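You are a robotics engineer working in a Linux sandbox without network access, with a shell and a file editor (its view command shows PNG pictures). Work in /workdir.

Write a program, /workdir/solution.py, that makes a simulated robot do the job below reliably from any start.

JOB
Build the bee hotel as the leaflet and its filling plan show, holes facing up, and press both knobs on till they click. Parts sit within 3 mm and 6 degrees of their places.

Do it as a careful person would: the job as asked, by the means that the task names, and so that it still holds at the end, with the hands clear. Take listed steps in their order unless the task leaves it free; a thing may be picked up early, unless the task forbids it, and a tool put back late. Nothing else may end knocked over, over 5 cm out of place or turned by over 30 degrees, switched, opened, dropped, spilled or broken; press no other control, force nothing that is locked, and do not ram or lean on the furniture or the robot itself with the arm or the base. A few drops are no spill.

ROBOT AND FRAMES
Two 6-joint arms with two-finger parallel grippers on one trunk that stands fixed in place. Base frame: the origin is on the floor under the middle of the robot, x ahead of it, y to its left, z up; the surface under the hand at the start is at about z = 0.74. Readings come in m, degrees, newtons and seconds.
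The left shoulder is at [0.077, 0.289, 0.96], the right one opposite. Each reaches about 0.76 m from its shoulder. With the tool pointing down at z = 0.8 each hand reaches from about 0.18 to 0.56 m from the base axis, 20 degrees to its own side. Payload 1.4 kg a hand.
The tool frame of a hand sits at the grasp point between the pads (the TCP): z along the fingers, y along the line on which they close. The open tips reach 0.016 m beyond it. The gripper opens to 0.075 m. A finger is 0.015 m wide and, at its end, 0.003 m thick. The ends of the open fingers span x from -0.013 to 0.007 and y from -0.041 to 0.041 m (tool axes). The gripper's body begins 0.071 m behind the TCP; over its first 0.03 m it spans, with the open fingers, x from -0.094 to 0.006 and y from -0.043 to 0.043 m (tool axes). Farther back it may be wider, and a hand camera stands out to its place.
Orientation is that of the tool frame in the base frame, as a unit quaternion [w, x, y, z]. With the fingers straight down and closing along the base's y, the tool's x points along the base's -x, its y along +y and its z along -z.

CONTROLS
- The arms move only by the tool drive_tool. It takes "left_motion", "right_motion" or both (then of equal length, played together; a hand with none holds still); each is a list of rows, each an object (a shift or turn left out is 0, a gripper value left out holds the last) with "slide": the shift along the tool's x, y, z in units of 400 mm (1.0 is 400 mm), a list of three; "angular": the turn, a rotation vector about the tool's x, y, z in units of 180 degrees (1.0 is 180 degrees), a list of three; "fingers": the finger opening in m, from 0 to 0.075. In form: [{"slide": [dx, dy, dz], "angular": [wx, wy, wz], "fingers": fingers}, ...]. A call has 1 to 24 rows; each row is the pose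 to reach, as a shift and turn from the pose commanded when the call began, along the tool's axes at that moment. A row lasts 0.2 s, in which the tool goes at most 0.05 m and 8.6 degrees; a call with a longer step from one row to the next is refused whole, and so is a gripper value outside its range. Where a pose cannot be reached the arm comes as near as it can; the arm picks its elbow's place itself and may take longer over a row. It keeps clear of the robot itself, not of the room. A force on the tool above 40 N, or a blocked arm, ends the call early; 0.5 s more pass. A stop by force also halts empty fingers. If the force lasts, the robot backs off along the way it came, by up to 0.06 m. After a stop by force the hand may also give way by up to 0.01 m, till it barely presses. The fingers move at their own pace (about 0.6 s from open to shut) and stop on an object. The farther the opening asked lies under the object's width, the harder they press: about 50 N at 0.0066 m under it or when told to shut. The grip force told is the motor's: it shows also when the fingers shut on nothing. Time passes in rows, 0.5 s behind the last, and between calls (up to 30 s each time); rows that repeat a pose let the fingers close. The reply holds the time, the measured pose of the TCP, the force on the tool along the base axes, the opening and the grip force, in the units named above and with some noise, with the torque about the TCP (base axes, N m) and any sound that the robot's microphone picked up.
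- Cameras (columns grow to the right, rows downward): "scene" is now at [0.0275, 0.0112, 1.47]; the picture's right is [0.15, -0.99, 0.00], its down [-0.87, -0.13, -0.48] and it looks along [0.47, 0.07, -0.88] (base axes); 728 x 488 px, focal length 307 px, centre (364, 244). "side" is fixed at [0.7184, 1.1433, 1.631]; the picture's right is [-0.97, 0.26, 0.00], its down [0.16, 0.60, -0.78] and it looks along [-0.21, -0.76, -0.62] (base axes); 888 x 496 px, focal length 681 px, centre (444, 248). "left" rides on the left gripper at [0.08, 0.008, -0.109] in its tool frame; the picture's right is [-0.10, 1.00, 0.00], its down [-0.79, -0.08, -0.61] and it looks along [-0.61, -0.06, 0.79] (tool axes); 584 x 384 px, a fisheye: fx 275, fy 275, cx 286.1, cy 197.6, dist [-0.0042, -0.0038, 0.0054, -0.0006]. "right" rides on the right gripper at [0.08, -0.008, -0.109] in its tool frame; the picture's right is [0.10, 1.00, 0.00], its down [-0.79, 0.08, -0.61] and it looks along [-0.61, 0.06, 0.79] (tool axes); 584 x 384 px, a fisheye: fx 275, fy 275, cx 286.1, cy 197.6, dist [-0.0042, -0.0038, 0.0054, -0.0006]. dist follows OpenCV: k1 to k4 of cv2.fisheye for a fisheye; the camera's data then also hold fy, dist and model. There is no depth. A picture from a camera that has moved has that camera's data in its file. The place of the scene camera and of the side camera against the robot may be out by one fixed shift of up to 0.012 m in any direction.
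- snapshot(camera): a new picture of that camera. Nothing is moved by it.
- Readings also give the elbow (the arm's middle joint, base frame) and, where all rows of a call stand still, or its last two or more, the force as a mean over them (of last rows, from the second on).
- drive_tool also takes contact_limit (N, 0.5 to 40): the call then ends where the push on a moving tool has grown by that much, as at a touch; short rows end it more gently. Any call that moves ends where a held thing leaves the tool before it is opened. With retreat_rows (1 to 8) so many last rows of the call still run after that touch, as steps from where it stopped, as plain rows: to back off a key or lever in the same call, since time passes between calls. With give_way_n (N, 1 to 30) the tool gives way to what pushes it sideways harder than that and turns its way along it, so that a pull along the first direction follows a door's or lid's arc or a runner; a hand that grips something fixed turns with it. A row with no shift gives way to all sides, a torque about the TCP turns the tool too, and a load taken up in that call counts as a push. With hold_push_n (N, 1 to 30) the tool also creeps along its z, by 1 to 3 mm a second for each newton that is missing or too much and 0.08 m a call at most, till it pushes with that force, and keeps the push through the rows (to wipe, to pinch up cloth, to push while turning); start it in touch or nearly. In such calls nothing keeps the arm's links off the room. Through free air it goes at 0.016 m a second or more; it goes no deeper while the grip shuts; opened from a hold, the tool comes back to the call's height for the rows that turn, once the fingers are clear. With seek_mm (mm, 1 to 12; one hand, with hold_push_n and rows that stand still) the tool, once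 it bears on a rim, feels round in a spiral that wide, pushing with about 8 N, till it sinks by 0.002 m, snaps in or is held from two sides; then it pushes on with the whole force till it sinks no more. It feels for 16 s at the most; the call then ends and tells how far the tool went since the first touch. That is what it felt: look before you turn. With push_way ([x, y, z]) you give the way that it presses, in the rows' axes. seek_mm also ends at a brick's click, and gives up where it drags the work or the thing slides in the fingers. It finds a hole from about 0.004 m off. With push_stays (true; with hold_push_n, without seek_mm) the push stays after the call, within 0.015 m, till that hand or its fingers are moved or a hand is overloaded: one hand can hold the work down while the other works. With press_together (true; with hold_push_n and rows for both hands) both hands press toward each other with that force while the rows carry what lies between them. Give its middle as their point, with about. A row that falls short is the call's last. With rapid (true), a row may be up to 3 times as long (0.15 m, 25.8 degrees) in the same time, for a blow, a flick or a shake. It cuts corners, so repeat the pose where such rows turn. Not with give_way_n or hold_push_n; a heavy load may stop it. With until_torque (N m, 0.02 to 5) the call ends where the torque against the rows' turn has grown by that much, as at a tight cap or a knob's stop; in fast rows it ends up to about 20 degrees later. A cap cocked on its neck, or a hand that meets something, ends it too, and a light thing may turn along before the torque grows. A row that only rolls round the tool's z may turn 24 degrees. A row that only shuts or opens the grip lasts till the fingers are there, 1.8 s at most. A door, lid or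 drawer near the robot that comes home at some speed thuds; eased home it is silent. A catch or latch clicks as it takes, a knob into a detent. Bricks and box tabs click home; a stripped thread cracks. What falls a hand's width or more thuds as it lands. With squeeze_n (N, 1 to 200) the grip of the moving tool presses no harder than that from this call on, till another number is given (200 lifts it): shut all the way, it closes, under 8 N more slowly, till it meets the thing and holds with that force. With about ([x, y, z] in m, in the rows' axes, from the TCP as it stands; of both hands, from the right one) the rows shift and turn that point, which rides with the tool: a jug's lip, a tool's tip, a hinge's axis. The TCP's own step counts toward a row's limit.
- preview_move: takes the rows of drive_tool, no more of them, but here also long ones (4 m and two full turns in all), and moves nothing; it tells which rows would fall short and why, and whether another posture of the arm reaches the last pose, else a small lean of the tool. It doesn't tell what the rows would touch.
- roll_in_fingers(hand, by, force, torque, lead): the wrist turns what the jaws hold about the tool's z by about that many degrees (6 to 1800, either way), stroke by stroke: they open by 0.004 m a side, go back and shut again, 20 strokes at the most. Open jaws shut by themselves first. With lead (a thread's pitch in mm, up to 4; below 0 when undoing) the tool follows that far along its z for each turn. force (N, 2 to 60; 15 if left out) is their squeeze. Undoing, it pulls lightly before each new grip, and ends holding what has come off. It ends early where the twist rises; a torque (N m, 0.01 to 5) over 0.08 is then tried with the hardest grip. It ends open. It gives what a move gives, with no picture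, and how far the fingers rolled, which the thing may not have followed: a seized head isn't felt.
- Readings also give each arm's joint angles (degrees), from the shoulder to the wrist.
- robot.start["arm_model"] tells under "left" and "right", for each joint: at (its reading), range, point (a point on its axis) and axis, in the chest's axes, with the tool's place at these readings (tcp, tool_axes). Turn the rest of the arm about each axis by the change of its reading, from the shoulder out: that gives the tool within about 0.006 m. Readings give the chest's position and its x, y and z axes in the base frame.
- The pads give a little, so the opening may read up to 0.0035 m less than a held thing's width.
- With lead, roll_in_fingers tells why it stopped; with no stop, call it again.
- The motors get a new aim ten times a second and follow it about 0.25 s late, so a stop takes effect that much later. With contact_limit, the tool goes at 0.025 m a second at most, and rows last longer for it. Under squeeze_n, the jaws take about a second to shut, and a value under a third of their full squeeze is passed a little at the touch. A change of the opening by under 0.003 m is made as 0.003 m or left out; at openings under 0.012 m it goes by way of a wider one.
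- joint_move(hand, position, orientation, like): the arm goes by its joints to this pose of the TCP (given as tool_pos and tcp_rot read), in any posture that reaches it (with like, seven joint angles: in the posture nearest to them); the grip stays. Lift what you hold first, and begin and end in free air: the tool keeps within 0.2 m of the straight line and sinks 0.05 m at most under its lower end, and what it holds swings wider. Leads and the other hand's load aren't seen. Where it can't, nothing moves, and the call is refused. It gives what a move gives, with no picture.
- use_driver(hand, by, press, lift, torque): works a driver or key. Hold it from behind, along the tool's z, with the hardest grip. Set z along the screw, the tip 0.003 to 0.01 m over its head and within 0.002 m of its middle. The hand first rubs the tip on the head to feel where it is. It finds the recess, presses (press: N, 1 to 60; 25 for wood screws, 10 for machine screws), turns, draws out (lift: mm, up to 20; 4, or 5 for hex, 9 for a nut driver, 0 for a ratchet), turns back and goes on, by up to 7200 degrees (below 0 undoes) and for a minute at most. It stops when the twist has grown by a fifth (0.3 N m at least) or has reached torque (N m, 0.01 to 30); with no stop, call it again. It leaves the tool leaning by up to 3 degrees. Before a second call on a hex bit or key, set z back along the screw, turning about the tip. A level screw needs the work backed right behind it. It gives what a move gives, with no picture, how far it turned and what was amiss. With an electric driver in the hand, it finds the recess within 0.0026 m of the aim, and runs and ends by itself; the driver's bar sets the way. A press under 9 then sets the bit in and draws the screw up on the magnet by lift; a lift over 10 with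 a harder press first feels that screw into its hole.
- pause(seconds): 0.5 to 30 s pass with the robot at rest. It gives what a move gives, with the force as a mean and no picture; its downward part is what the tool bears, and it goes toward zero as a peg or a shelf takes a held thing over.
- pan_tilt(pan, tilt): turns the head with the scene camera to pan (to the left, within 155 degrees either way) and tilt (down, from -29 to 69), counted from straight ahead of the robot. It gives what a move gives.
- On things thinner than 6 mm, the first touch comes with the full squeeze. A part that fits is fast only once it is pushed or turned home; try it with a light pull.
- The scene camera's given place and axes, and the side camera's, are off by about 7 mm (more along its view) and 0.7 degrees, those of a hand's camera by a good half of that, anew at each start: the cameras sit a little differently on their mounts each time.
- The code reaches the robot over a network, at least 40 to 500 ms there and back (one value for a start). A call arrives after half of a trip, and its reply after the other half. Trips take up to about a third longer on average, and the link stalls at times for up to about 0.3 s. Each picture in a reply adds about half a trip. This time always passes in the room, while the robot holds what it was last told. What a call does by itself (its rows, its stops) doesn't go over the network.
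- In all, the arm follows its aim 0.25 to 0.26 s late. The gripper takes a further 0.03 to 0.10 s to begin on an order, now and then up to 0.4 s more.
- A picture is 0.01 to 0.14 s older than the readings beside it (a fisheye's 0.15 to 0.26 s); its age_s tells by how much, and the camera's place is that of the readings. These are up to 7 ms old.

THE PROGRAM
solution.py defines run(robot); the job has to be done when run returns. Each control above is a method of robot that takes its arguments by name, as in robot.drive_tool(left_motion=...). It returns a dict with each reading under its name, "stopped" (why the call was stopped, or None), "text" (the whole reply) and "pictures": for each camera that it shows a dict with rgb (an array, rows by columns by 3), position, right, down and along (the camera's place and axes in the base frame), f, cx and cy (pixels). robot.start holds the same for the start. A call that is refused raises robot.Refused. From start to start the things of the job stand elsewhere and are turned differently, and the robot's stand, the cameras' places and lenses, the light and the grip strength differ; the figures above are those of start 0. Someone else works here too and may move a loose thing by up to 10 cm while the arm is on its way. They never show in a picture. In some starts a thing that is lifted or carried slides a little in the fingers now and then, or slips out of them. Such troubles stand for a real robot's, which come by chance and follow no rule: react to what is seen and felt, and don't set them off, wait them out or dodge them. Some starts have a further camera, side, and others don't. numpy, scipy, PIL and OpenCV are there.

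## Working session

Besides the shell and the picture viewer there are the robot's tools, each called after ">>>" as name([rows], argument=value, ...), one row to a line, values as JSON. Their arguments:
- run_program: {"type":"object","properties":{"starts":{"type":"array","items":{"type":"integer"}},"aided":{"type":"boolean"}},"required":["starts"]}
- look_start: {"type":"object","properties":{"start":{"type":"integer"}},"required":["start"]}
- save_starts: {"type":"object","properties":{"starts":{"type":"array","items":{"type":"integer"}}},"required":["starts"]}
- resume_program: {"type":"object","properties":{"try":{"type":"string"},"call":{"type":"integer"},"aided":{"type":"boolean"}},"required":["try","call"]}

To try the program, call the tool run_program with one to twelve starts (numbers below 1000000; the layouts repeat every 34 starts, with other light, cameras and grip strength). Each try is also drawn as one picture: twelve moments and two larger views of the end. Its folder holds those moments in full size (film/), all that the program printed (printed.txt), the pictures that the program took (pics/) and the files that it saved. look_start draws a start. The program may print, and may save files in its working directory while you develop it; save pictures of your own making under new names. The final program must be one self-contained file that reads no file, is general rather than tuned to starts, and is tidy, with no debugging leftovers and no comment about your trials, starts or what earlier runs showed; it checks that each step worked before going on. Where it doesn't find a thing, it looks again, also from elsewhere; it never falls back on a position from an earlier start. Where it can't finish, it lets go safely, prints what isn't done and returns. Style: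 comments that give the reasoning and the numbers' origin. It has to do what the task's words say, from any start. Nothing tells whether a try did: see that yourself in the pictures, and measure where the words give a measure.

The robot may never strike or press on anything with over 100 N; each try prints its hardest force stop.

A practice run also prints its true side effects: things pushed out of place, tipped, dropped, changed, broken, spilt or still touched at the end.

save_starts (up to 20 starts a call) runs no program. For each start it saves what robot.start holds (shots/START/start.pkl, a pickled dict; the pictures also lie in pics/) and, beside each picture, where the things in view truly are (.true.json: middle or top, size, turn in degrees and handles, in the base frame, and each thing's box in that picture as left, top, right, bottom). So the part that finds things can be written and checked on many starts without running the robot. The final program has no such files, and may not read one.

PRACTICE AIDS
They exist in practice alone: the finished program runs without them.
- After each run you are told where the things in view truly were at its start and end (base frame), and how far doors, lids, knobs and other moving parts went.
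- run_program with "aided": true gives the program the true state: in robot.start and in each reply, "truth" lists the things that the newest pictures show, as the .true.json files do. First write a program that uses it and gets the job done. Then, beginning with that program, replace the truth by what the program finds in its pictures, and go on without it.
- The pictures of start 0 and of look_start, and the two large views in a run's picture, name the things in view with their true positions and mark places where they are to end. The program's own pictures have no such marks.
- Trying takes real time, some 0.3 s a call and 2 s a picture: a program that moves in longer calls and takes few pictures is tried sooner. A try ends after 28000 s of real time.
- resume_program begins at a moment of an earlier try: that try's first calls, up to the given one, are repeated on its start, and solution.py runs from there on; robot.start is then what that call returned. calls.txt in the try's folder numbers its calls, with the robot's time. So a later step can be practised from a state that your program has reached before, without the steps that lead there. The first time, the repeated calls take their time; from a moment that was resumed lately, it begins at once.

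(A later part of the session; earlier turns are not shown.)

```bash
cd /workdir && cat src/50_things.py src/55_find.py src/60_map.py
```

```text
# ---------------------------------------------------------------------------------------------
# The kit, measured from pictures of it.  Each thing's origin is in the middle of its underside.
# The house's x points to its roof; a board's or the guard's x runs along it.
# ---------------------------------------------------------------------------------------------

TABLE = 0.74
FLOOR, RIM, POST_TOP, PEG_TOP = 8 * MM, 68 * MM, 104.5 * MM, 128.7 * MM      # above the table
CELL_PITCH, PEG_OUT = 58 * MM, 106 * MM


def kind_of(name):
    return name.split()[0]


def house_shape():
    solids = [box(-95, 95, -95, 95, 0, 8, "wood"), box(-95, -81, -95, 95, 0, 68, "wood"),
              box(81, 95, -95, 95, 0, 68, "wood"), prism([(95, -95), (150.5, 0), (95, 95)], 0, 64.5, "gable")]
    dome = np.linspace(0.1, 1.5, 8)
    peg = [(4, z) for z in np.linspace(105, 126, 6)] + list(zip(2 + 2 * np.cos(dome), 126.7 + 2 * np.sin(dome)))
    for s in (1, -1):
        # A side wall is its outer skin and the three lands between the grooves.
        solids += [box(-95, 95, s * 86.7, s * 95, 0, 68, "wood"), box(-11, 11, s * 95, s * 117, 0, 104.5, "wood")]
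        solids += [box(a, b, s * 81, s * 95, 0, 68, "wood") for a, b in ((-95, -35.8), (-22.2, 22.2), (35.8, 95))]
        solids += [prism([(151, -s), (83.4, s * 108.5), (90.2, s * 112.7), (157.8, s * 3.2)], 0, 75.7, "roof"),
                   cylinder(4, 104.5, 128.7, "peg", (0, s * 106))]
    slot = [(107, -2.8, 64.5), (136.7, -2.8, 64.5), (136.7, 2.8, 64.5), (107, 2.8, 64.5)]
    return Shape(solids, [line(slot[i - 1], slot[i]) for i in range(4)], [((0, s * 106), peg) for s in (1, -1)])


def board_shape(half, back, notched, stuff):
    """A divider: its unbroken back lies at the height back, its notches open at the height notched."""
    return Shape([box(-half, half, -6, 6, back, 30, stuff)]
                 + [box(a, b, -6, 6, 30, notched, stuff) for a, b in ((-half, -36.2), (-21.8, 21.8), (36.2, half))])


RACK_SLOTS = {"long 1": -64.5, "long 2": -21.5, "short 1": 21.5, "short 2": 64.5}


@functools.lru_cache(None)
def rack_shape(dividers=()):
    """The rack, with these dividers standing in it."""
    ends = np.r_[-85, (np.array([*RACK_SLOTS.values()])[:, None] + [-7.4, 7.4]).ravel(), 85]
    return Shape([box(-55, 55, -85, 85, 0, 6, "rack")]
                 + [box(s * 42, s * 56, a, b, 6, 23, "rack") for s in (1, -1) for a, b in ends.reshape(-1, 2)]
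                 + [Solid(solid.corners / MM + [0, RACK_SLOTS[name], 6], solid.stuff)
                    for name in dividers for solid in SHAPES[kind_of(name)].solids])


def square_filling(holes):
    return Shape([box(-22, 22, -22, 22, 0.5, 85, "filling")], [ring(r, 85, at) for r, at in holes])


def round_filling(radius, marks):
    return Shape([cylinder(21, 0, 85, "filling")], marks, [((0, 0), [(radius, z) for z in np.linspace(0, 85, 20)])])


def knob_shape():
    dome = np.linspace(0, np.pi / 2, 24)
    profile = [(12.1, z) for z in np.linspace(0, 11, 5)] + list(zip(1.6 + 10.6 * np.cos(dome), 13 + 10 * np.sin(dome)))
    return Shape([cylinder(10, 0, 18, "knob")], [ring(12, 0, face=-1, rim=True)], [((0, 0), profile)])


def guard_shape():
    return Shape([box(-118, 118, -11, 11, 1.5, 12.7, "guard"), box(-34, 34, -7.1, 7.1, 12.7, 28, "guard")],
                 [ring(4.5, 12.7, (s * 106, 0)) for s in (1, -1) for _ in range(3)],
                 sheer=[box(-89, 89, -89, 89, 0, 2, "mesh", sharp=False)])


def card_shape(half):
    """A sheet 297 mm high that leans back by 30 degrees on its stand."""
    face, corners = (-0.87, 0, 0.5), [(0, -half, 0), (0, half, 0), (148, half, 257), (148, -half, 257)]
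    return Shape([Solid(corners + [(150, -half, 0), (150, half, 0)], "card", sharp=False)],
                 [line(corners[i - 1], corners[i], face)[::3] for i in range(4)])


SHAPES = {
    "house": house_shape(), "rack": rack_shape(), "guard": guard_shape(), "knob": knob_shape(),
    "long": board_shape(86, 0, 60, "pale"), "short": board_shape(80, 60, 0, "dark"),
    "block": square_filling([(3.5 if i * j else 2.5, (13 * i, 13 * j)) for i in (-1, 0, 1) for j in (-1, 0, 1)]),
    "clay": square_filling([(4.5, (9.6 * i, 9.6 * j)) for i in (-1, 1) for j in (-1, 1)]),
    "log": round_filling(22.2, [ring(22.2, 0, face=-1, rim=True), ring(19.7, 85), ring(3.5, 85)]),
    "reeds": round_filling(21.6, [ring(20.8, 0, face=-1, rim=True), ring(20.4, 85, rim=True), ring(2.7, 85)]
                           + [ring(21.7, z, face=0) for z in (17.5, 21, 61.8, 65.3)]),
    "leaflet": card_shape(210), "plan": card_shape(110),
    # The robot's own deck, the room that it keeps free round each arm's foot, and the table.
    "robot": Shape([box(-70, 163, -425, 425, 810, 865, "robot", sharp=False)],
                   sheer=[cylinder(78, 865, 1100, "robot", (60, 300 * s)) for s in (1, -1)]
                   + [box(0, 1000, -900, 900, 700, 740, "table", sharp=False)]),
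}

# The hands' cameras on their mounts, as the task gives them; the true mounts are measured.
MOUNT = {hand: camera_pose({"position": [0.08, 0.008 * s, -0.11], "right": [-0.097 * s, 0.995, 0],
                            "down": [-0.787, -0.077 * s, -0.612], "along": [-0.609, -0.06 * s, 0.791]})
         for hand, s in SIDE.items()}


@functools.lru_cache(None)
def gripper_shape(opening):
    """In the tool's frame: the gripper, and the outlines that its camera sees of the fingers."""
    solids, marks = [box(-100, 8, -48, 48, -130, -57, "hand", sharp=False)], []
    for s in (1, -1):
        def finger(*points):                    # given as x, the distance out from the pad, and z
            return [(x, s * (opening / 2 / MM + out), z) for x, out, z in points]
        solids += [Solid(finger((7, 0, 16), (7, 2.3, 16), (-3, 0, 16), (-3, 2.3, 16), (7, 0, -14), (7, 7.6, -14),
                                (-29, 0, -14), (-29, 7.6, -14)), "hand", sharp=False),
                   Solid(finger((7, 0, -14), (7, 7.6, -14), (-29, 0, -14), (-29, 7.6, -14), (7, 4, -62), (7, 28, -62),
                                (-72, 4, -62), (-72, 22, -62)), "hand", sharp=False)]
        for outline in (finger((7, 2.35, 15), (7, 5.1, 0), (7, 7.6, -14), (7.1, 14.2, -30), (7.1, 20.5, -45)),
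                        finger((-4.9, 0, 12), (-18.9, 0.2, -2.5), (-46, 2.1, -32.5)),
                        finger((5.2, 0.6, 16), (5.2, 1, 16), (5.2, 1.3, 16), (5.2, 1.6, 16))):
            marks += [line(a, b, (1, 0, -1)) for a, b in zip(outline, outline[1:])]
    return Shape(solids), Shape([box(0, 1, 0, 1, -999, -998, "hand", sharp=False)], marks)


# ---------------------------------------------------------------------------------------------
# Finding things by their colours.  Light and colour cast differ, so every colour is taken
# against the table's blue, as the logarithms of red / green, green / blue and green.
# ---------------------------------------------------------------------------------------------

COLOURS = {"table": (0, 0, 0), "wood": (0.43, 0.6, 0.3), "dark": (0.55, 0.58, -0.1), "block": (0.52, 0.71, -0.05),
           "clay": (0.9, 0.45, -0.4), "reeds": (0.35, 0.98, 0), "sawn": (0.27, 0.37, 0.55), "log": (0.32, 0.34, 0),
           "green": (-0.3, 0.42, -0.1), "red": (1.17, 0.26, -0.5), "paper": (0.18, 0.22, 0.6)}
COLOUR_SCATTER = np.float32([0.09, 0.12, 0.6])              # shade changes the brightness most
WORK_AREA = (0.16, 0.78), (-0.7, 0.7)                       # the table, short of the wall behind it


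def patch(xs, ys, zs):
    return np.stack(np.meshgrid(xs, ys, zs), -1).reshape(-1, 3) * MM


def filling_pattern(top, side):
    """For a filling turned so that its x points away from the camera."""
    beside = np.vstack([patch([0], [-35, 35], [10, 45, 85]), patch([-36], [-12, 0, 12], [0]),
                        patch([36], [-12, 0, 12], [85])])
    return [(top, 0.5, np.vstack([around(8) * 15 * MM, around(4) * 7 * MM]) + UP * 85 * MM),
            (side, 0.5, patch([-13], [-12, 0, 12], [4, 18, 32, 46])), (side, -0.3, beside), ("table", 0.2, beside)]


def on_card(across, up):
    return patch([0], across, up) @ turn(1, 30 * DEG).T


def card_pattern(half):
    return [("paper", 0.5, on_card(np.linspace(8 - half, half - 8, 12), [8])),
            ("paper", 0.5, on_card([6 - half, half - 6], np.linspace(20, 280, 10))),
            ("paper", -0.4, on_card([-14 - half, half + 14], np.linspace(20, 280, 10))),
            ("paper", -0.4, patch([-14], np.linspace(-half, half, 12), [0]))]


def board_pattern(name, y=0, z=0):
    return [("wood" if kind_of(name) == "long" else "dark", 1,
             patch([-76, -60, -46, -12, 0, 12, 46, 60, 76], [y], [z + 59]))]


def rack_pattern(dividers):
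    tops = [(colour, 1 / len(dividers), points) for name in dividers
            for colour, _, points in board_pattern(name, RACK_SLOTS[name], 6)]
    return (tops or [("wood", 1, patch([-48, 48], [-78, -43, 0, 43, 78], [23]))]) + [
        ("table", 0.2, patch([-100, 100], [-64, -21, 21, 64], [65]))]


# A pattern lists (colour, weight, points): where a colour should show, or, below 0, should not.
PATTERNS = {
    "leaflet": card_pattern(210),
    "plan": [("green", 0.3, on_card([-30, 0, 30], [215]))] + [(c, 0.7 * w, at) for c, w, at in card_pattern(110)],
    "house": [("green", 0.5, np.array([(154 - 66 * abs(t), 108 * t, 75) for t in np.linspace(-0.95, 0.95, 14)]) * MM),
              ("wood", 0.5, np.vstack([patch([-88, 88, 105], [-60, -20, 20, 60], [68]),
                                       patch([-60, 0, 60], [-89, 89], [68])]))],
    "long": board_pattern("long") + [("wood", -1, patch([-100, 100], [-4, 4], [59]))],
    "short": board_pattern("short") + [("dark", -1, patch([-94, 94], [-4, 4], [59]))],
    "guard": [("green", 1, patch(np.linspace(-114, 114, 14), [0], [12])),
              ("green", -0.5, np.vstack([patch([-135, 135], [-4, 4], [12]), patch([-90, 90], [-24, 24], [12])]))],
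    "clay": filling_pattern("clay", "clay"), "reeds": filling_pattern("reeds", "reeds"),
    "log": filling_pattern("sawn", "log"), "block": filling_pattern("block", "block"),
    "knob": [("red", 1, patch([-4, 4], [-4, 4], [13])), ("red", -1, around(8) * 24 * MM + UP * 13 * MM)],
}


def table_points(step):
    return patch(*[np.arange(a / MM, b / MM, step) for a, b in WORK_AREA], [TABLE / MM])


def facing_away(points, eye):
    return pose(points, turn(2, np.arctan2(points[..., 1] - eye[1], points[..., 0] - eye[0])))


class Colours:
    """How much each pixel of a view looks like each colour.  Poses are in the base frame."""

    def __init__(self, view, camera):
        self.view, self.camera = view, camera
        table = self.pixels(table_points(15))
        light = np.log(view.image + 6)                      # the offset tames the grain in the dark
        samples = light[table][view.usable[table]]
        blueness = samples[:, 2] - samples[:, 0]
        light = light - np.median(samples[blueness > np.percentile(blueness, 90) - 0.1], 0)
        self.shades = light @ np.float32([[1, 0, 0], [-1, 1, 1], [0, -1, 0]]) / COLOUR_SCATTER
        self.claimed = np.zeros(view.usable.shape, np.uint8)
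        self.maps = {}

    def pixels(self, points):
        return self.view.index(self.view.project(put(inv(self.camera), points)))

    def likeness(self, colour, points):
        """From 0 to 1.  What cannot be seen, or belongs to a thing already found, says little."""
        if colour not in self.maps:
            off = self.shades - np.float32(COLOURS[colour]) / COLOUR_SCATTER
            self.maps[colour] = np.where(self.view.usable, np.exp(-(off * off).sum(2) / 2), 0.2)
        pixels = self.pixels(points)
        return np.minimum(self.maps[colour][pixels], 1 - 0.65 * self.claimed[pixels])

    def claim(self, shape, T):
        for solid in shape.solids:
            pixels = self.view.project(put(inv(self.camera) @ T, solid.corners))
            cv2.fillConvexPoly(self.claimed, cv2.convexHull(pixels.clip(-2e3, 2e3).round().astype(np.int32)), 1)

    def scores(self, pattern, poses):
        return sum(weight * self.likeness(colour, put(poses, points)).mean(-1) for colour, weight, points in pattern)

    def best(self, pattern, poses):
        """The likeliest of the poses, best first, and their scores.  The first colour sifts them."""
        colour, _, points = pattern[0]
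        first = self.likeness(colour, put(poses, points[::3])).mean(-1)
        poses = poses[np.argsort(-first)[:len(poses) // 12]]
        scores = self.scores(pattern, poses)
        order = np.argsort(-scores)[:1500]
        return poses[order], scores[order]
# ---------------------------------------------------------------------------------------------
# The map: where the arms, the cameras and the things truly are.  Every picture ties a camera to
# a thing, so one Kalman filter over all of them both finds the things and calibrates the arms.
# ---------------------------------------------------------------------------------------------

# The joints' zeros are off anew at each start: most at the wrist, which gives the task's
# "2 to 6 degrees" at the fingertips.
ZERO_DOUBT = np.array([0.8, 0.8, 0.8, 1.8, 1.8, 1.8]) * DEG


class Map:
    """A tree of poses.  Its roots are the base frame (None) and the two hands."""

    def __init__(self):
        self.parent, self.local, self.slot = {}, {}, {}
        self.cov = np.zeros((0, 0))
        self.angles, self.zero = {}, {}
        for hand in SIDE:
            self.angles[hand], self.zero[hand] = np.zeros(6), np.zeros(6)
            self.allot(hand, np.diag(ZERO_DOUBT ** 2))

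    def allot(self, name, doubt):
        if name not in self.slot:
            self.slot[name] = slice(len(self.cov), len(self.cov) + 6)
            self.cov = np.pad(self.cov, (0, 6))
        slot = self.slot[name]
        self.cov[slot] = self.cov[:, slot] = 0
        self.cov[slot, slot] = doubt

    def add(self, name, parent, T, doubt):
        """Enters a pose in its parent's frame, forgetting whatever was known of it."""
        self.parent[name], self.local[name] = parent, T
        self.allot(name, doubt)

    def loosen(self, name, doubt):
        self.cov[self.slot[name], self.slot[name]] += doubt

    def arm_moved(self, hand, angles):
        """The gears' play takes a new seat whenever a joint stirs, and flex grows with the way."""
        way = abs(angles - self.angles[hand])
        self.loosen(hand, np.diag((0.08 * DEG) ** 2 * (np.minimum(way / (0.5 * DEG), 1) + way / (25 * DEG))))
        self.angles[hand] = angles

    def pose(self, name):
        if name is None:
            return np.eye(4)
        if name in SIDE:
            return forward(name, self.angles[name] + self.zero[name])
        return self.pose(self.parent[name]) @ self.local[name]

    def sway(self, name):
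        """How the errors of all entries move this one, in the base frame."""
        sway = np.zeros((6, len(self.cov)))
        while name is not None and name not in SIDE:
            sway[:, self.slot[name]] = adjoint(self.pose(name))
            name = self.parent[name]
        if name is not None:
            sway[:, self.slot[name]] = joint_motions(name, self.angles[name] + self.zero[name])
        return sway

    def between(self, origin, name):
        """A pose as seen from the origin, and how the errors move it along its own axes."""
        T = self.pose(name)
        return inv(self.pose(origin)) @ T, adjoint(inv(T)) @ (self.sway(name) - self.sway(origin))

    def expect(self, origin, name):
        T, sway = self.between(origin, name)
        return T, sway @ self.cov @ sway.T

    def expect_at(self, origin, T):
        """The same for a pose that is given in the base frame."""
        sway = adjoint(inv(T)) @ self.sway(origin)
        return inv(self.pose(origin)) @ T, sway @ self.cov @ sway.T

    def hang(self, name, parent):
        """Gives an entry a new parent, as when it is gripped or let go, without moving it."""
        T, sway = self.between(parent, name)
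        change = np.eye(len(self.cov))
        change[self.slot[name]] = sway
        self.parent[name], self.local[name], self.cov = parent, T, change @ self.cov @ change.T

    def learn(self, origin, name, T, weight, pull=np.zeros(6)):
        """Takes in a measure of a pose, as normal equations (weight, pull) about T."""
        expected, sway = self.between(origin, name)
        gain = self.cov @ sway.T @ np.linalg.inv(np.eye(6) + weight @ sway @ self.cov @ sway.T)
        step = gain @ (weight @ motion_of(inv(expected) @ T) + pull)
        self.cov = self.cov - gain @ weight @ sway @ self.cov
        self.cov = (self.cov + self.cov.T) / 2
        for entry, slot in self.slot.items():
            if entry in SIDE:
                self.zero[entry] = self.zero[entry] + step[slot]
            else:
                self.local[entry] = self.local[entry] @ motion(step[slot])
```

```bash
cd /workdir && cat src/65_eyes.py src/70_arm.py src/80_plan.py
```

```text
# ---------------------------------------------------------------------------------------------
# Looking: keeps the map true to what the cameras show.
# ---------------------------------------------------------------------------------------------

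# Large things come first, since they hide the small ones and share their colours.
KIT = ["leaflet", "plan", "house", "rack", *RACK_SLOTS, "guard", "clay", "reeds 1", "reeds 2", "reeds 3",
       "log 1", "log 2", "block 1", "block 2", "block 3", "knob 1", "knob 2"]
SYMMETRY = {"long": 2, "short": 2, "guard": 2, "block": 4, "clay": 4, "log": 24, "reeds": 24, "knob": 24}
GOOD_MATCH = 0.55                               # true fits reach 0.7 to 0.95, false ones about 0.3


def is_small(name):
    return SYMMETRY.get(kind_of(name), 1) > 2


def on_table(name, shift, yaw):
    """The doubt of a thing that stands level, in millimetres and degrees."""
    return spread((shift, shift, 0.4), (0.2, 0.2, 0.2 if SYMMETRY.get(kind_of(name)) == 24 else yaw))


def best_fit(view, shape, expected, doubt, screens):
    """A square seen askew fits badly in many ways, so a doubtful yaw is tried in three steps."""
    if doubt[5, 5] < (15 * DEG) ** 2:
        return Fit(view, shape, expected, doubt, screens)
    narrower = np.diag([1, 1, 1, 1, 1, 10 * DEG / np.sqrt(doubt[5, 5])])
    return max((Fit(view, shape, expected @ pose(R=turn(2, yaw * DEG)), narrower @ doubt @ narrower, screens)
                for yaw in (0, 30, -30)), key=lambda fit: fit.match)


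class Eyes:
    def __init__(self, robot, world, arms):
        self.robot, self.world, self.arms = robot, world, arms
        self.known, self.seen_close = ["robot"], set()
        world.add("robot", None, np.eye(4), spread(0, 0))
        for hand in SIDE:                       # the mounts' errors are twice as large along the view
            world.add(hand + " camera", hand, MOUNT[hand], spread((4, 4, 8), 0.45))
        self.head_turned = True

    def turn_head(self, pan, tilt):
        self.robot.pan_tilt(pan=pan, tilt=tilt)
        self.head_turned = True

    def picture(self, camera):
        picture = self.robot.snapshot(camera=camera)["pictures"][camera]
        view = View(picture, camera + " camera")
        if camera == "scene" and self.head_turned:
            self.world.add(view.camera, None, camera_pose(picture), spread((10, 10, 15), 0.9))
            self.head_turned = False
        return view

    def held_by(self, holder):
        return tuple(name for name in self.known if self.world.parent[name] == holder)

    def shape(self, name):
        """The rack hardly shows under its dividers, so they are fitted with it."""
        return rack_shape(self.held_by(name)) if name == "rack" else SHAPES[kind_of(name)]

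    def bodies(self, without=()):
        return [(SHAPES[kind_of(name)], self.world.pose(name)) for name in self.known if name not in without]

    def screens(self, view, without):
        back = inv(self.world.pose(view.camera))
        grippers = [(gripper_shape(round(arm.width, 3))[0], arm.tool) for arm in self.arms.values()]
        return [(shape, back @ T, 1.5 * MM) for shape, T in self.bodies(without) + grippers]

    def take_in(self, view, name, fit):
        """No shape is modelled perfectly: a fit is held no truer than 0.6 % of its distance."""
        ray = np.r_[inv(fit.pose)[:3, 3], 0, 0, 0]
        blur = spread(0.15, 0.2) + 0.006 ** 2 * np.outer(ray, ray)
        soften = np.linalg.inv(np.eye(6) + fit.weight @ blur)
        self.world.learn(view.camera, name, fit.pose, soften @ fit.weight, soften @ fit.pull)

    def fit(self, view, name, leeway):
        expected, doubt = self.world.expect(view.camera, name)
        without = (name, *self.held_by(name)) if name == "rack" else (name,)
        return best_fit(view, self.shape(name), expected, 2 * doubt + leeway + spread(0.7, 0.4),
                        self.screens(view, without))

    def measure(self, view, name, *leeways):
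        """Looks for a thing where it is expected, and allowing for each of the leeways in which it
        may have shifted.  A shift is believed only if it fits clearly better."""
        best, best_leeway = self.fit(view, name, 0), 0
        for leeway in leeways:
            if best.match < 0.85:
                fit = self.fit(view, name, leeway)
                if fit.match > best.match + 0.06:
                    best, best_leeway = fit, leeway
        note_fit(self, view, name, best, best_leeway)  #dbg
        if best.match < GOOD_MATCH:
            return False
        self.world.loosen(name, best_leeway)
        self.take_in(view, name, best)
        self.seen_close.add(name)
        return True

    def measure_fingers(self, view, hand):
        """The fingers' outlines tell how the camera truly sits on its mount."""
        expected, doubt = self.world.expect(view.camera, hand)
        fit = Fit(view, gripper_shape(round(self.arms[hand].width, 4))[1], expected, doubt + spread(0.5, 0.3))
        note_fit(self, view, hand, fit, 0)  #dbg
        if fit.match >= GOOD_MATCH:
            self.take_in(view, hand, fit)

    def measure_around(self, view):
        """Refines the things near a hand that only the scene camera has seen so far."""
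        places = {name: self.world.between(view.camera, name)[0] for name in self.known[1:]}
        for name in sorted(places, key=lambda name: np.linalg.norm(places[name][:3, 3])):
            T = places[name]
            in_view = view.usable[view.index(view.project(T[:3, 3]))] and np.linalg.norm(T[:3, 3]) < 0.42
            if in_view and name not in (*self.seen_close, "leaflet", "plan") and not self.world.parent[name]:
                self.measure(view, name)

    def pattern(self, name):
        if name == "rack":
            return rack_pattern(self.held_by(name) if name in self.known else RACK_SLOTS)
        return PATTERNS[kind_of(name)]

    def still_there(self, view, colours, name):
        T = self.world.pose(name)
        T = facing_away(T[:3, 3], colours.camera[:3, 3]) if is_small(name) else T
        nearby = pose(patch([-5, 0, 5], [-5, 0, 5], [0])) @ T
        return colours.scores(self.pattern(name), nearby).max() > 0.4 and self.fit(view, name, spread(2, 1)).match > 0.5

    def find(self, view, colours, name, doubtful):
        """Searches the whole table for a thing: by colour first, then by the edges of the best few."""
        if is_small(name):
            poses = facing_away(table_points(5), colours.camera[:3, 3])
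        else:
            poses = pose(table_points(12)[:, None], turn(2, np.arange(0, 360, 10) * DEG)).reshape(-1, 4, 4)
        poses, scores = colours.best(self.pattern(name), poses)
        without = {*doubtful, *(part for holder in doubtful for part in self.held_by(holder))}
        middles = poses[:, None, :3, 3] + 16 * MM * UP
        free = (clearance(self.bodies(without), middles) > (6 if kind_of(name) == "knob" else 14) * MM) & (scores > 0.25)
        shape = rack_shape(tuple(RACK_SLOTS)) if name == "rack" and name not in self.known else self.shape(name)
        doubt = on_table(name, 6, 25 if is_small(name) else 4)
        best, best_merit = None, 0
        while free.any() and scores[free][0] + 0.6 > best_merit + 0.1:
            T, score = poses[free][0], scores[free][0]
            expected, camera_doubt = self.world.expect_at(view.camera, T)
            fit = best_fit(view, shape, expected, doubt + np.diag(np.diag(camera_doubt) * [0, 0, 1, 1, 1, 0]),
                           self.screens(view, without))
            if fit.match > GOOD_MATCH - 0.1 and score + 0.6 * fit.match > best_merit:
                best, best_merit = (T, fit), score + 0.6 * fit.match
            free &= np.linalg.norm(poses[:, :3, 3] - T[:3, 3], axis=1) > 25 * MM
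        if best is None:
            return False
        T, fit = best
        seen = self.world.pose(view.camera) @ fit.pose
        self.world.add(name, None, pose(T[:3, 3], turn(2, yaw_of(seen))), on_table(name, 100, 30))
        self.take_in(view, name, fit)
        self.seen_close.discard(name)
        note_fit(self, view, name, fit, best_merit)  #dbg
        if name == "rack" and name not in self.known:
            for divider, y in RACK_SLOTS.items():           # a slot leaves a board a millimetre of play
                self.world.add(divider, name, pose([0, y * MM, 6 * MM]), spread((3, 0.8, 0.3), (1.5, 0.2, 0.5)))
                self.known.append(divider)
        if name not in self.known:
            self.known.append(name)
        return True

    def survey(self, camera="scene"):
        """Checks that all that stands on the table is where it was, and looks for what is not."""
        view = self.picture(camera)
        colours = Colours(view, self.world.pose(view.camera))
        doubtful = []
        for name in KIT:
            if name not in self.known or not (self.world.parent[name] or self.still_there(view, colours, name)):
                doubtful.append(name)
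            elif self.world.parent[name] not in doubtful:
                colours.claim(SHAPES[kind_of(name)], self.world.pose(name))
        for name in list(doubtful):
            in_rack = name in self.held_by("rack")
            if in_rack or self.find(view, colours, name, doubtful):
                doubtful.remove(name)
                colours.camera = self.world.pose(view.camera)
                for part in (name, *self.held_by(name)):
                    colours.claim(SHAPES[kind_of(part)], self.world.pose(part))
        return doubtful


# ---------------------------------------------------------------------------------------------
# Driving an arm.  Its joints are springs with friction, so each is told to go as much farther as
# friction and load will hold it back.  Moves are planned in the joints and end slowly, since a
# joint that arrives fast coasts on by a few millimetres.
# ---------------------------------------------------------------------------------------------

STIFFNESS = np.array([80, 80, 80, 10, 10, 10])              # N m per radian, from pressing on the table
FRICTION = np.array([0.28, 0.12, 0.42, 0.52, 0.58, 0.33]) * DEG      # the lag of a sliding joint
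SHOULDER_FRICTION = 2.1 * DEG                               # more for each metre that the hand is out
BACKLASH = np.array([0.14, 0, 0, 0, 0, 0]) * DEG            # gravity keeps the other gears seated
ROW_SHIFT, ROW_TURN = 0.036, 6 * DEG                        # short of a row's limits, to leave room for the lead
FAST, SLOW = 1.0, 0.1                                       # top speeds, in such rows


def paced(length, top):
    """Fractions of a way (its length in full rows) after each row: gentle off, gentler in."""
    count = 2
    while True:
        k = np.minimum(np.arange(count), 20)
        steps = np.minimum(top, np.minimum(0.08 * 1.8 ** k, 0.02 * 1.55 ** k[::-1]))
        if steps.sum() >= length:
            return np.cumsum(steps) / steps.sum()
        count += 1


class Arm:
    def __init__(self, robot, hand, world):
        self.robot, self.hand, self.world = robot, hand, world
        self.motors, self.seat = None, np.zeros(6)
        self.read(robot.start)
        self.aim, self.goal = self.motors, self.angles      # what the robot was told; where that should lead
        self.lean = np.zeros(6)                             # the way each joint last slid, from -1 to 1
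        self.in_step = False                                # whether the aim is known exactly
        self.weight = 0.0
        self.opening = min(self.width, 0.075)

    def read(self, reply):
        w, x, y, z = reply[self.hand + "_tcp_rot"]
        motors = inverse(self.hand, pose(reply[self.hand + "_tool_pos"], Rotation.from_quat([x, y, z, w]).as_matrix()))
        if self.motors is not None:
            self.seat = np.clip(self.seat + motors - self.motors, -BACKLASH, BACKLASH)
        self.motors, self.angles, self.reply = motors, motors - self.seat, reply
        self.width = reply[self.hand + "_width"]
        self.world.arm_moved(self.hand, self.angles)

    @property
    def tool(self):
        return self.world.pose(self.hand)

    def angles_for(self, T):
        """The readings at which the tool truly is at T, or as near as the joints' ranges allow."""
        return np.clip(inverse(self.hand, T, 11 * DEG) - self.world.zero[self.hand], Q_LOW - DEG, Q_HIGH + DEG)

    def lead(self, q, force):
        """How far ahead the joints are aimed: against friction, and to bear the load and exert a force."""
        lever = levers(self.hand, q, forward(self.hand, q)[:3, 3])
        friction = FRICTION + BACKLASH + [0, SHOULDER_FRICTION * abs(lever[2, 1]), 0, 0, 0, 0]
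        return friction * self.lean + (force + UP * self.weight) @ lever / STIFFNESS

    def follow(self, way, top=FAST, opening=None, force=np.zeros(3), touching=False):
        """Goes through the angles in way: from the reading, or, when touching, from the last goal."""
        way = np.vstack([self.goal if touching else self.angles, way])
        tools = forward(self.hand, way)
        turns = Rotation.from_matrix(tools[1:, :3, :3] @ np.swapaxes(tools[:-1, :3, :3], 1, 2)).magnitude()
        shifts = np.linalg.norm(np.diff(tools[:, :3, 3], axis=0), axis=1)
        lengths = np.r_[0, np.cumsum(np.maximum(shifts / ROW_SHIFT, turns / ROW_TURN) + 1e-6)]
        marks = paced(lengths[-1], top) * lengths[-1]
        aims, last = [], way[0]
        for q in np.transpose([np.interp(marks, lengths, joint) for joint in way.T]):
            self.lean = np.clip(self.lean + (q - last) / (0.05 * DEG), -1, 1)
            aims.append(q + self.lead(q, force))
            last = q
        self.goal = last
        return self.send(aims, opening)

    def send(self, aims, opening=None):
        """Plays the aims as rows.  False if the robot stopped or fell short on the way."""
        self.opening = self.opening if opening is None else opening
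        for first in range(0, len(aims), 24):
            some = aims[first:first + 24]
            steps = [motion_of(T) for T in inv(forward(self.hand, self.aim)) @ forward(self.hand, np.array(some))]
            rows = [{"slide": (step[:3] / 0.4).tolist(), "angular": (step[3:] / np.pi).tolist(),
                     "fingers": float(self.opening)} for step in steps]
            self.read(self.robot.drive_tool(**{self.hand + "_motion": rows}))
            self.aim = some[-1]
            if self.reply["stopped"] or "out of reach" in self.reply["text"]:
                note("SHORT", stopped=self.reply["stopped"], text=self.reply["text"][:200])  #dbg
                self.aim, self.goal, self.lean, self.in_step = self.motors, self.angles, np.zeros(6), False
                return False
        return True

    def grip(self, opening):
        return self.send([self.aim] * 3, opening)

    def synchronise(self):
        """Rows count from the last command, which only a move by the joints sets outright."""
        T = forward(self.hand, self.aim)
        x, y, z, w = Rotation.from_matrix(T[:3, :3]).as_quat().tolist()
        try:
            self.read(self.robot.joint_move(hand=self.hand, position=T[:3, 3].tolist(), orientation=[w, x, y, z],
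                                            like=self.reply[self.hand + "_joint angles"]))
            self.in_step = True
        except self.robot.Refused:
            self.in_step = False


# ---------------------------------------------------------------------------------------------
# Planning grips.  A grip is the tool's pose in the part's frame.  Its pitch and hand must serve
# both where the part is taken and where it goes; its yaw may differ by the part's symmetry.
# ---------------------------------------------------------------------------------------------

SAFE_HEIGHT = TABLE + 150 * MM                  # clears the knobs on their pegs by a centimetre
PITCHES = np.array([-15, -5, 5, 15, 24, 32, 40, 48, 57]) * DEG
PAD = np.array([-1, 0, 7]) * MM                 # the middle of the pads' ends
TIPS = np.array([[-3, 0, 16], [7, 0, 16]]) * MM

# For each kind: its width, the fingertips' height on it, and its weight in newtons.  The heights
# keep the tips 3 to 5 mm over what lies below them: the house's rim, the guard's bar, the table.
GRIPPING = {"long": (12 * MM, 38 * MM, 0.7), "short": (12 * MM, 38 * MM, 0.7), "guard": (14.2 * MM, 16 * MM, 0.7),
            "block": (44 * MM, 65 * MM, 1.0), "clay": (44 * MM, 65 * MM, 2.0), "log": (44 * MM, 65 * MM, 0.8),
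            "reeds": (43 * MM, 65 * MM, 0.4), "knob": (24 * MM, 3 * MM, 0.1)}
TAKE_GAP, LEAVE_GAP = 9 * MM, 2.5 * MM          # between a pad and the part, coming and going


def symmetries(name):
    count = SYMMETRY[kind_of(name)]
    return pose(R=turn(2, np.arange(count) * 2 * np.pi / count))


def grips_for(name):
    """By pitch and by yaw."""
    R = tool_turned(0, PITCHES)
    height = GRIPPING[kind_of(name)][1] - (R @ TIPS.T)[:, 2].min(-1)
    return symmetries(name) @ pose(np.c_[-(R @ PAD)[:, :2], height], R)[:, None]


def hand_balls(opening):
    """The hand as balls in the tool's frame: the camera, the body and the fingers' edges.  The
    tips are left out, since the grip's height already keeps them off what lies below."""
    balls = [(80, 0, -110, 27), (52, 0, -125, 20), (22, 0, -135, 22)]
    balls += [(x, y, z, 18) for x in (-78, -45, -12) for y in (-27, 0, 27) for z in (-89, -125)]
    for z, back, out in ((3, -14, 4.6), (-5, -21, 6), (-14, -29, 7.6), (-30, -44, 14), (-46, -58, 21), (-62, -72, 28)):
        balls += [(x, s * (opening / 2 / MM + out), z, 0) for x in np.linspace(back, 7, 3) for s in (1, -1)]
    balls = np.array(balls) * MM
    return balls[:, :3], balls[:, 3]


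def part_points(name):
    """Points round the underside of a part, which is what may strike as it is carried."""
    corners = SHAPES[kind_of(name)].corners
    rim = corners[ConvexHull(corners[:, :2]).vertices] * [1, 1, 0]
    return np.vstack([rim, (rim + np.roll(rim, 1, 0)) / 2])


def hand_clearance(bodies, tools, opening):
    points, radii = hand_balls(opening)
    return clearance(bodies, put(tools, points), radii)


def backed_off(tools, distance):
    return pose(-tools[..., :3, 2] * np.asarray(distance)[..., None]) @ tools


def way_out(tools, count=10):
    """Back along the fingers, in even steps, till their tips are at the safe height."""
    distance = np.maximum(SAFE_HEIGHT + 17 * MM - tools[..., 2, 3], 0.04) / -tools[..., 2, 2]
    return backed_off(tools[..., None, :, :], distance[..., None] * np.linspace(0, 1, count))


def way_up(tools, bottom, count=10):
    """Straight up, till the underside of the held part is at the safe height."""
    return pose(np.linspace(0, SAFE_HEIGHT - bottom, count)[:, None] * UP) @ tools[..., None, :, :]


def rate(hand, name, place, grips, bodies, gap, straight):
    """The worst margin, in millimetres of room or degrees of joint range, that each grip has at a
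    place: on the empty hand's way, and on the loaded one's, which must begin with a straight rise."""
    tools = place @ grips
    margin = np.minimum(slack(inverse(hand, tools)), slack(inverse(hand, shifted(tools, UP * straight)))) / DEG
    some = margin > 0
    if some.any():
        width = GRIPPING[kind_of(name)][0]
        empty = forward(hand, nearest_angles(hand, way_out(tools[some])))
        loaded = forward(hand, nearest_angles(hand, way_up(tools[some], place[2, 3])))
        parts = loaded @ inv(grips[some])[:, None]
        risen = parts[..., 2, 3] > place[2, 3] + straight + 10 * MM
        room = np.minimum(hand_clearance(bodies, empty, width + 2 * gap), hand_clearance(bodies, loaded, width))
        room = np.where(risen, np.minimum(room, clearance(bodies, put(parts, part_points(name))) + 4 * MM), room)
        margin[some] = np.minimum(margin[some], room.min(-1) / MM)
    return margin


def merit(margin):
    """More than 14 mm or degrees of margin is no better; a pitch near 15 degrees suits the fingers."""
    return np.minimum(margin, 14) - 0.03 * abs(PITCHES / DEG - 15)[:, None]


def travel(hand, start, end, bodies, load):
    """A way in the joints between two high poses that does not sag, drawn in if it must be."""
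    best, best_room = None, -np.inf
    for drawn in (0, 0.08, 0.16):
        way = np.linspace(start, end, 30)
        tools = forward(hand, way)
        arc = np.sin(np.linspace(0, np.pi, 30))
        tools[:, 2, 3] = np.maximum(tools[:, 2, 3], np.linspace(*tools[[0, -1], 2, 3], 30)) + arc * drawn / 4
        tools[:, :2, 3] -= (arc * drawn)[:, None] * unit(tools[:, :2, 3] - arm_base(hand)[:2])
        way[1:-1] = nearest_angles(hand, tools[1:-1])
        tools = forward(hand, way[3:-3])
        room = min(hand_clearance(bodies, tools, 0.06).min(), clearance(bodies, put(tools, load)).min())
        if room > best_room:
            best, best_room = way, room
        if room > 7 * MM:
            break
    return best
```

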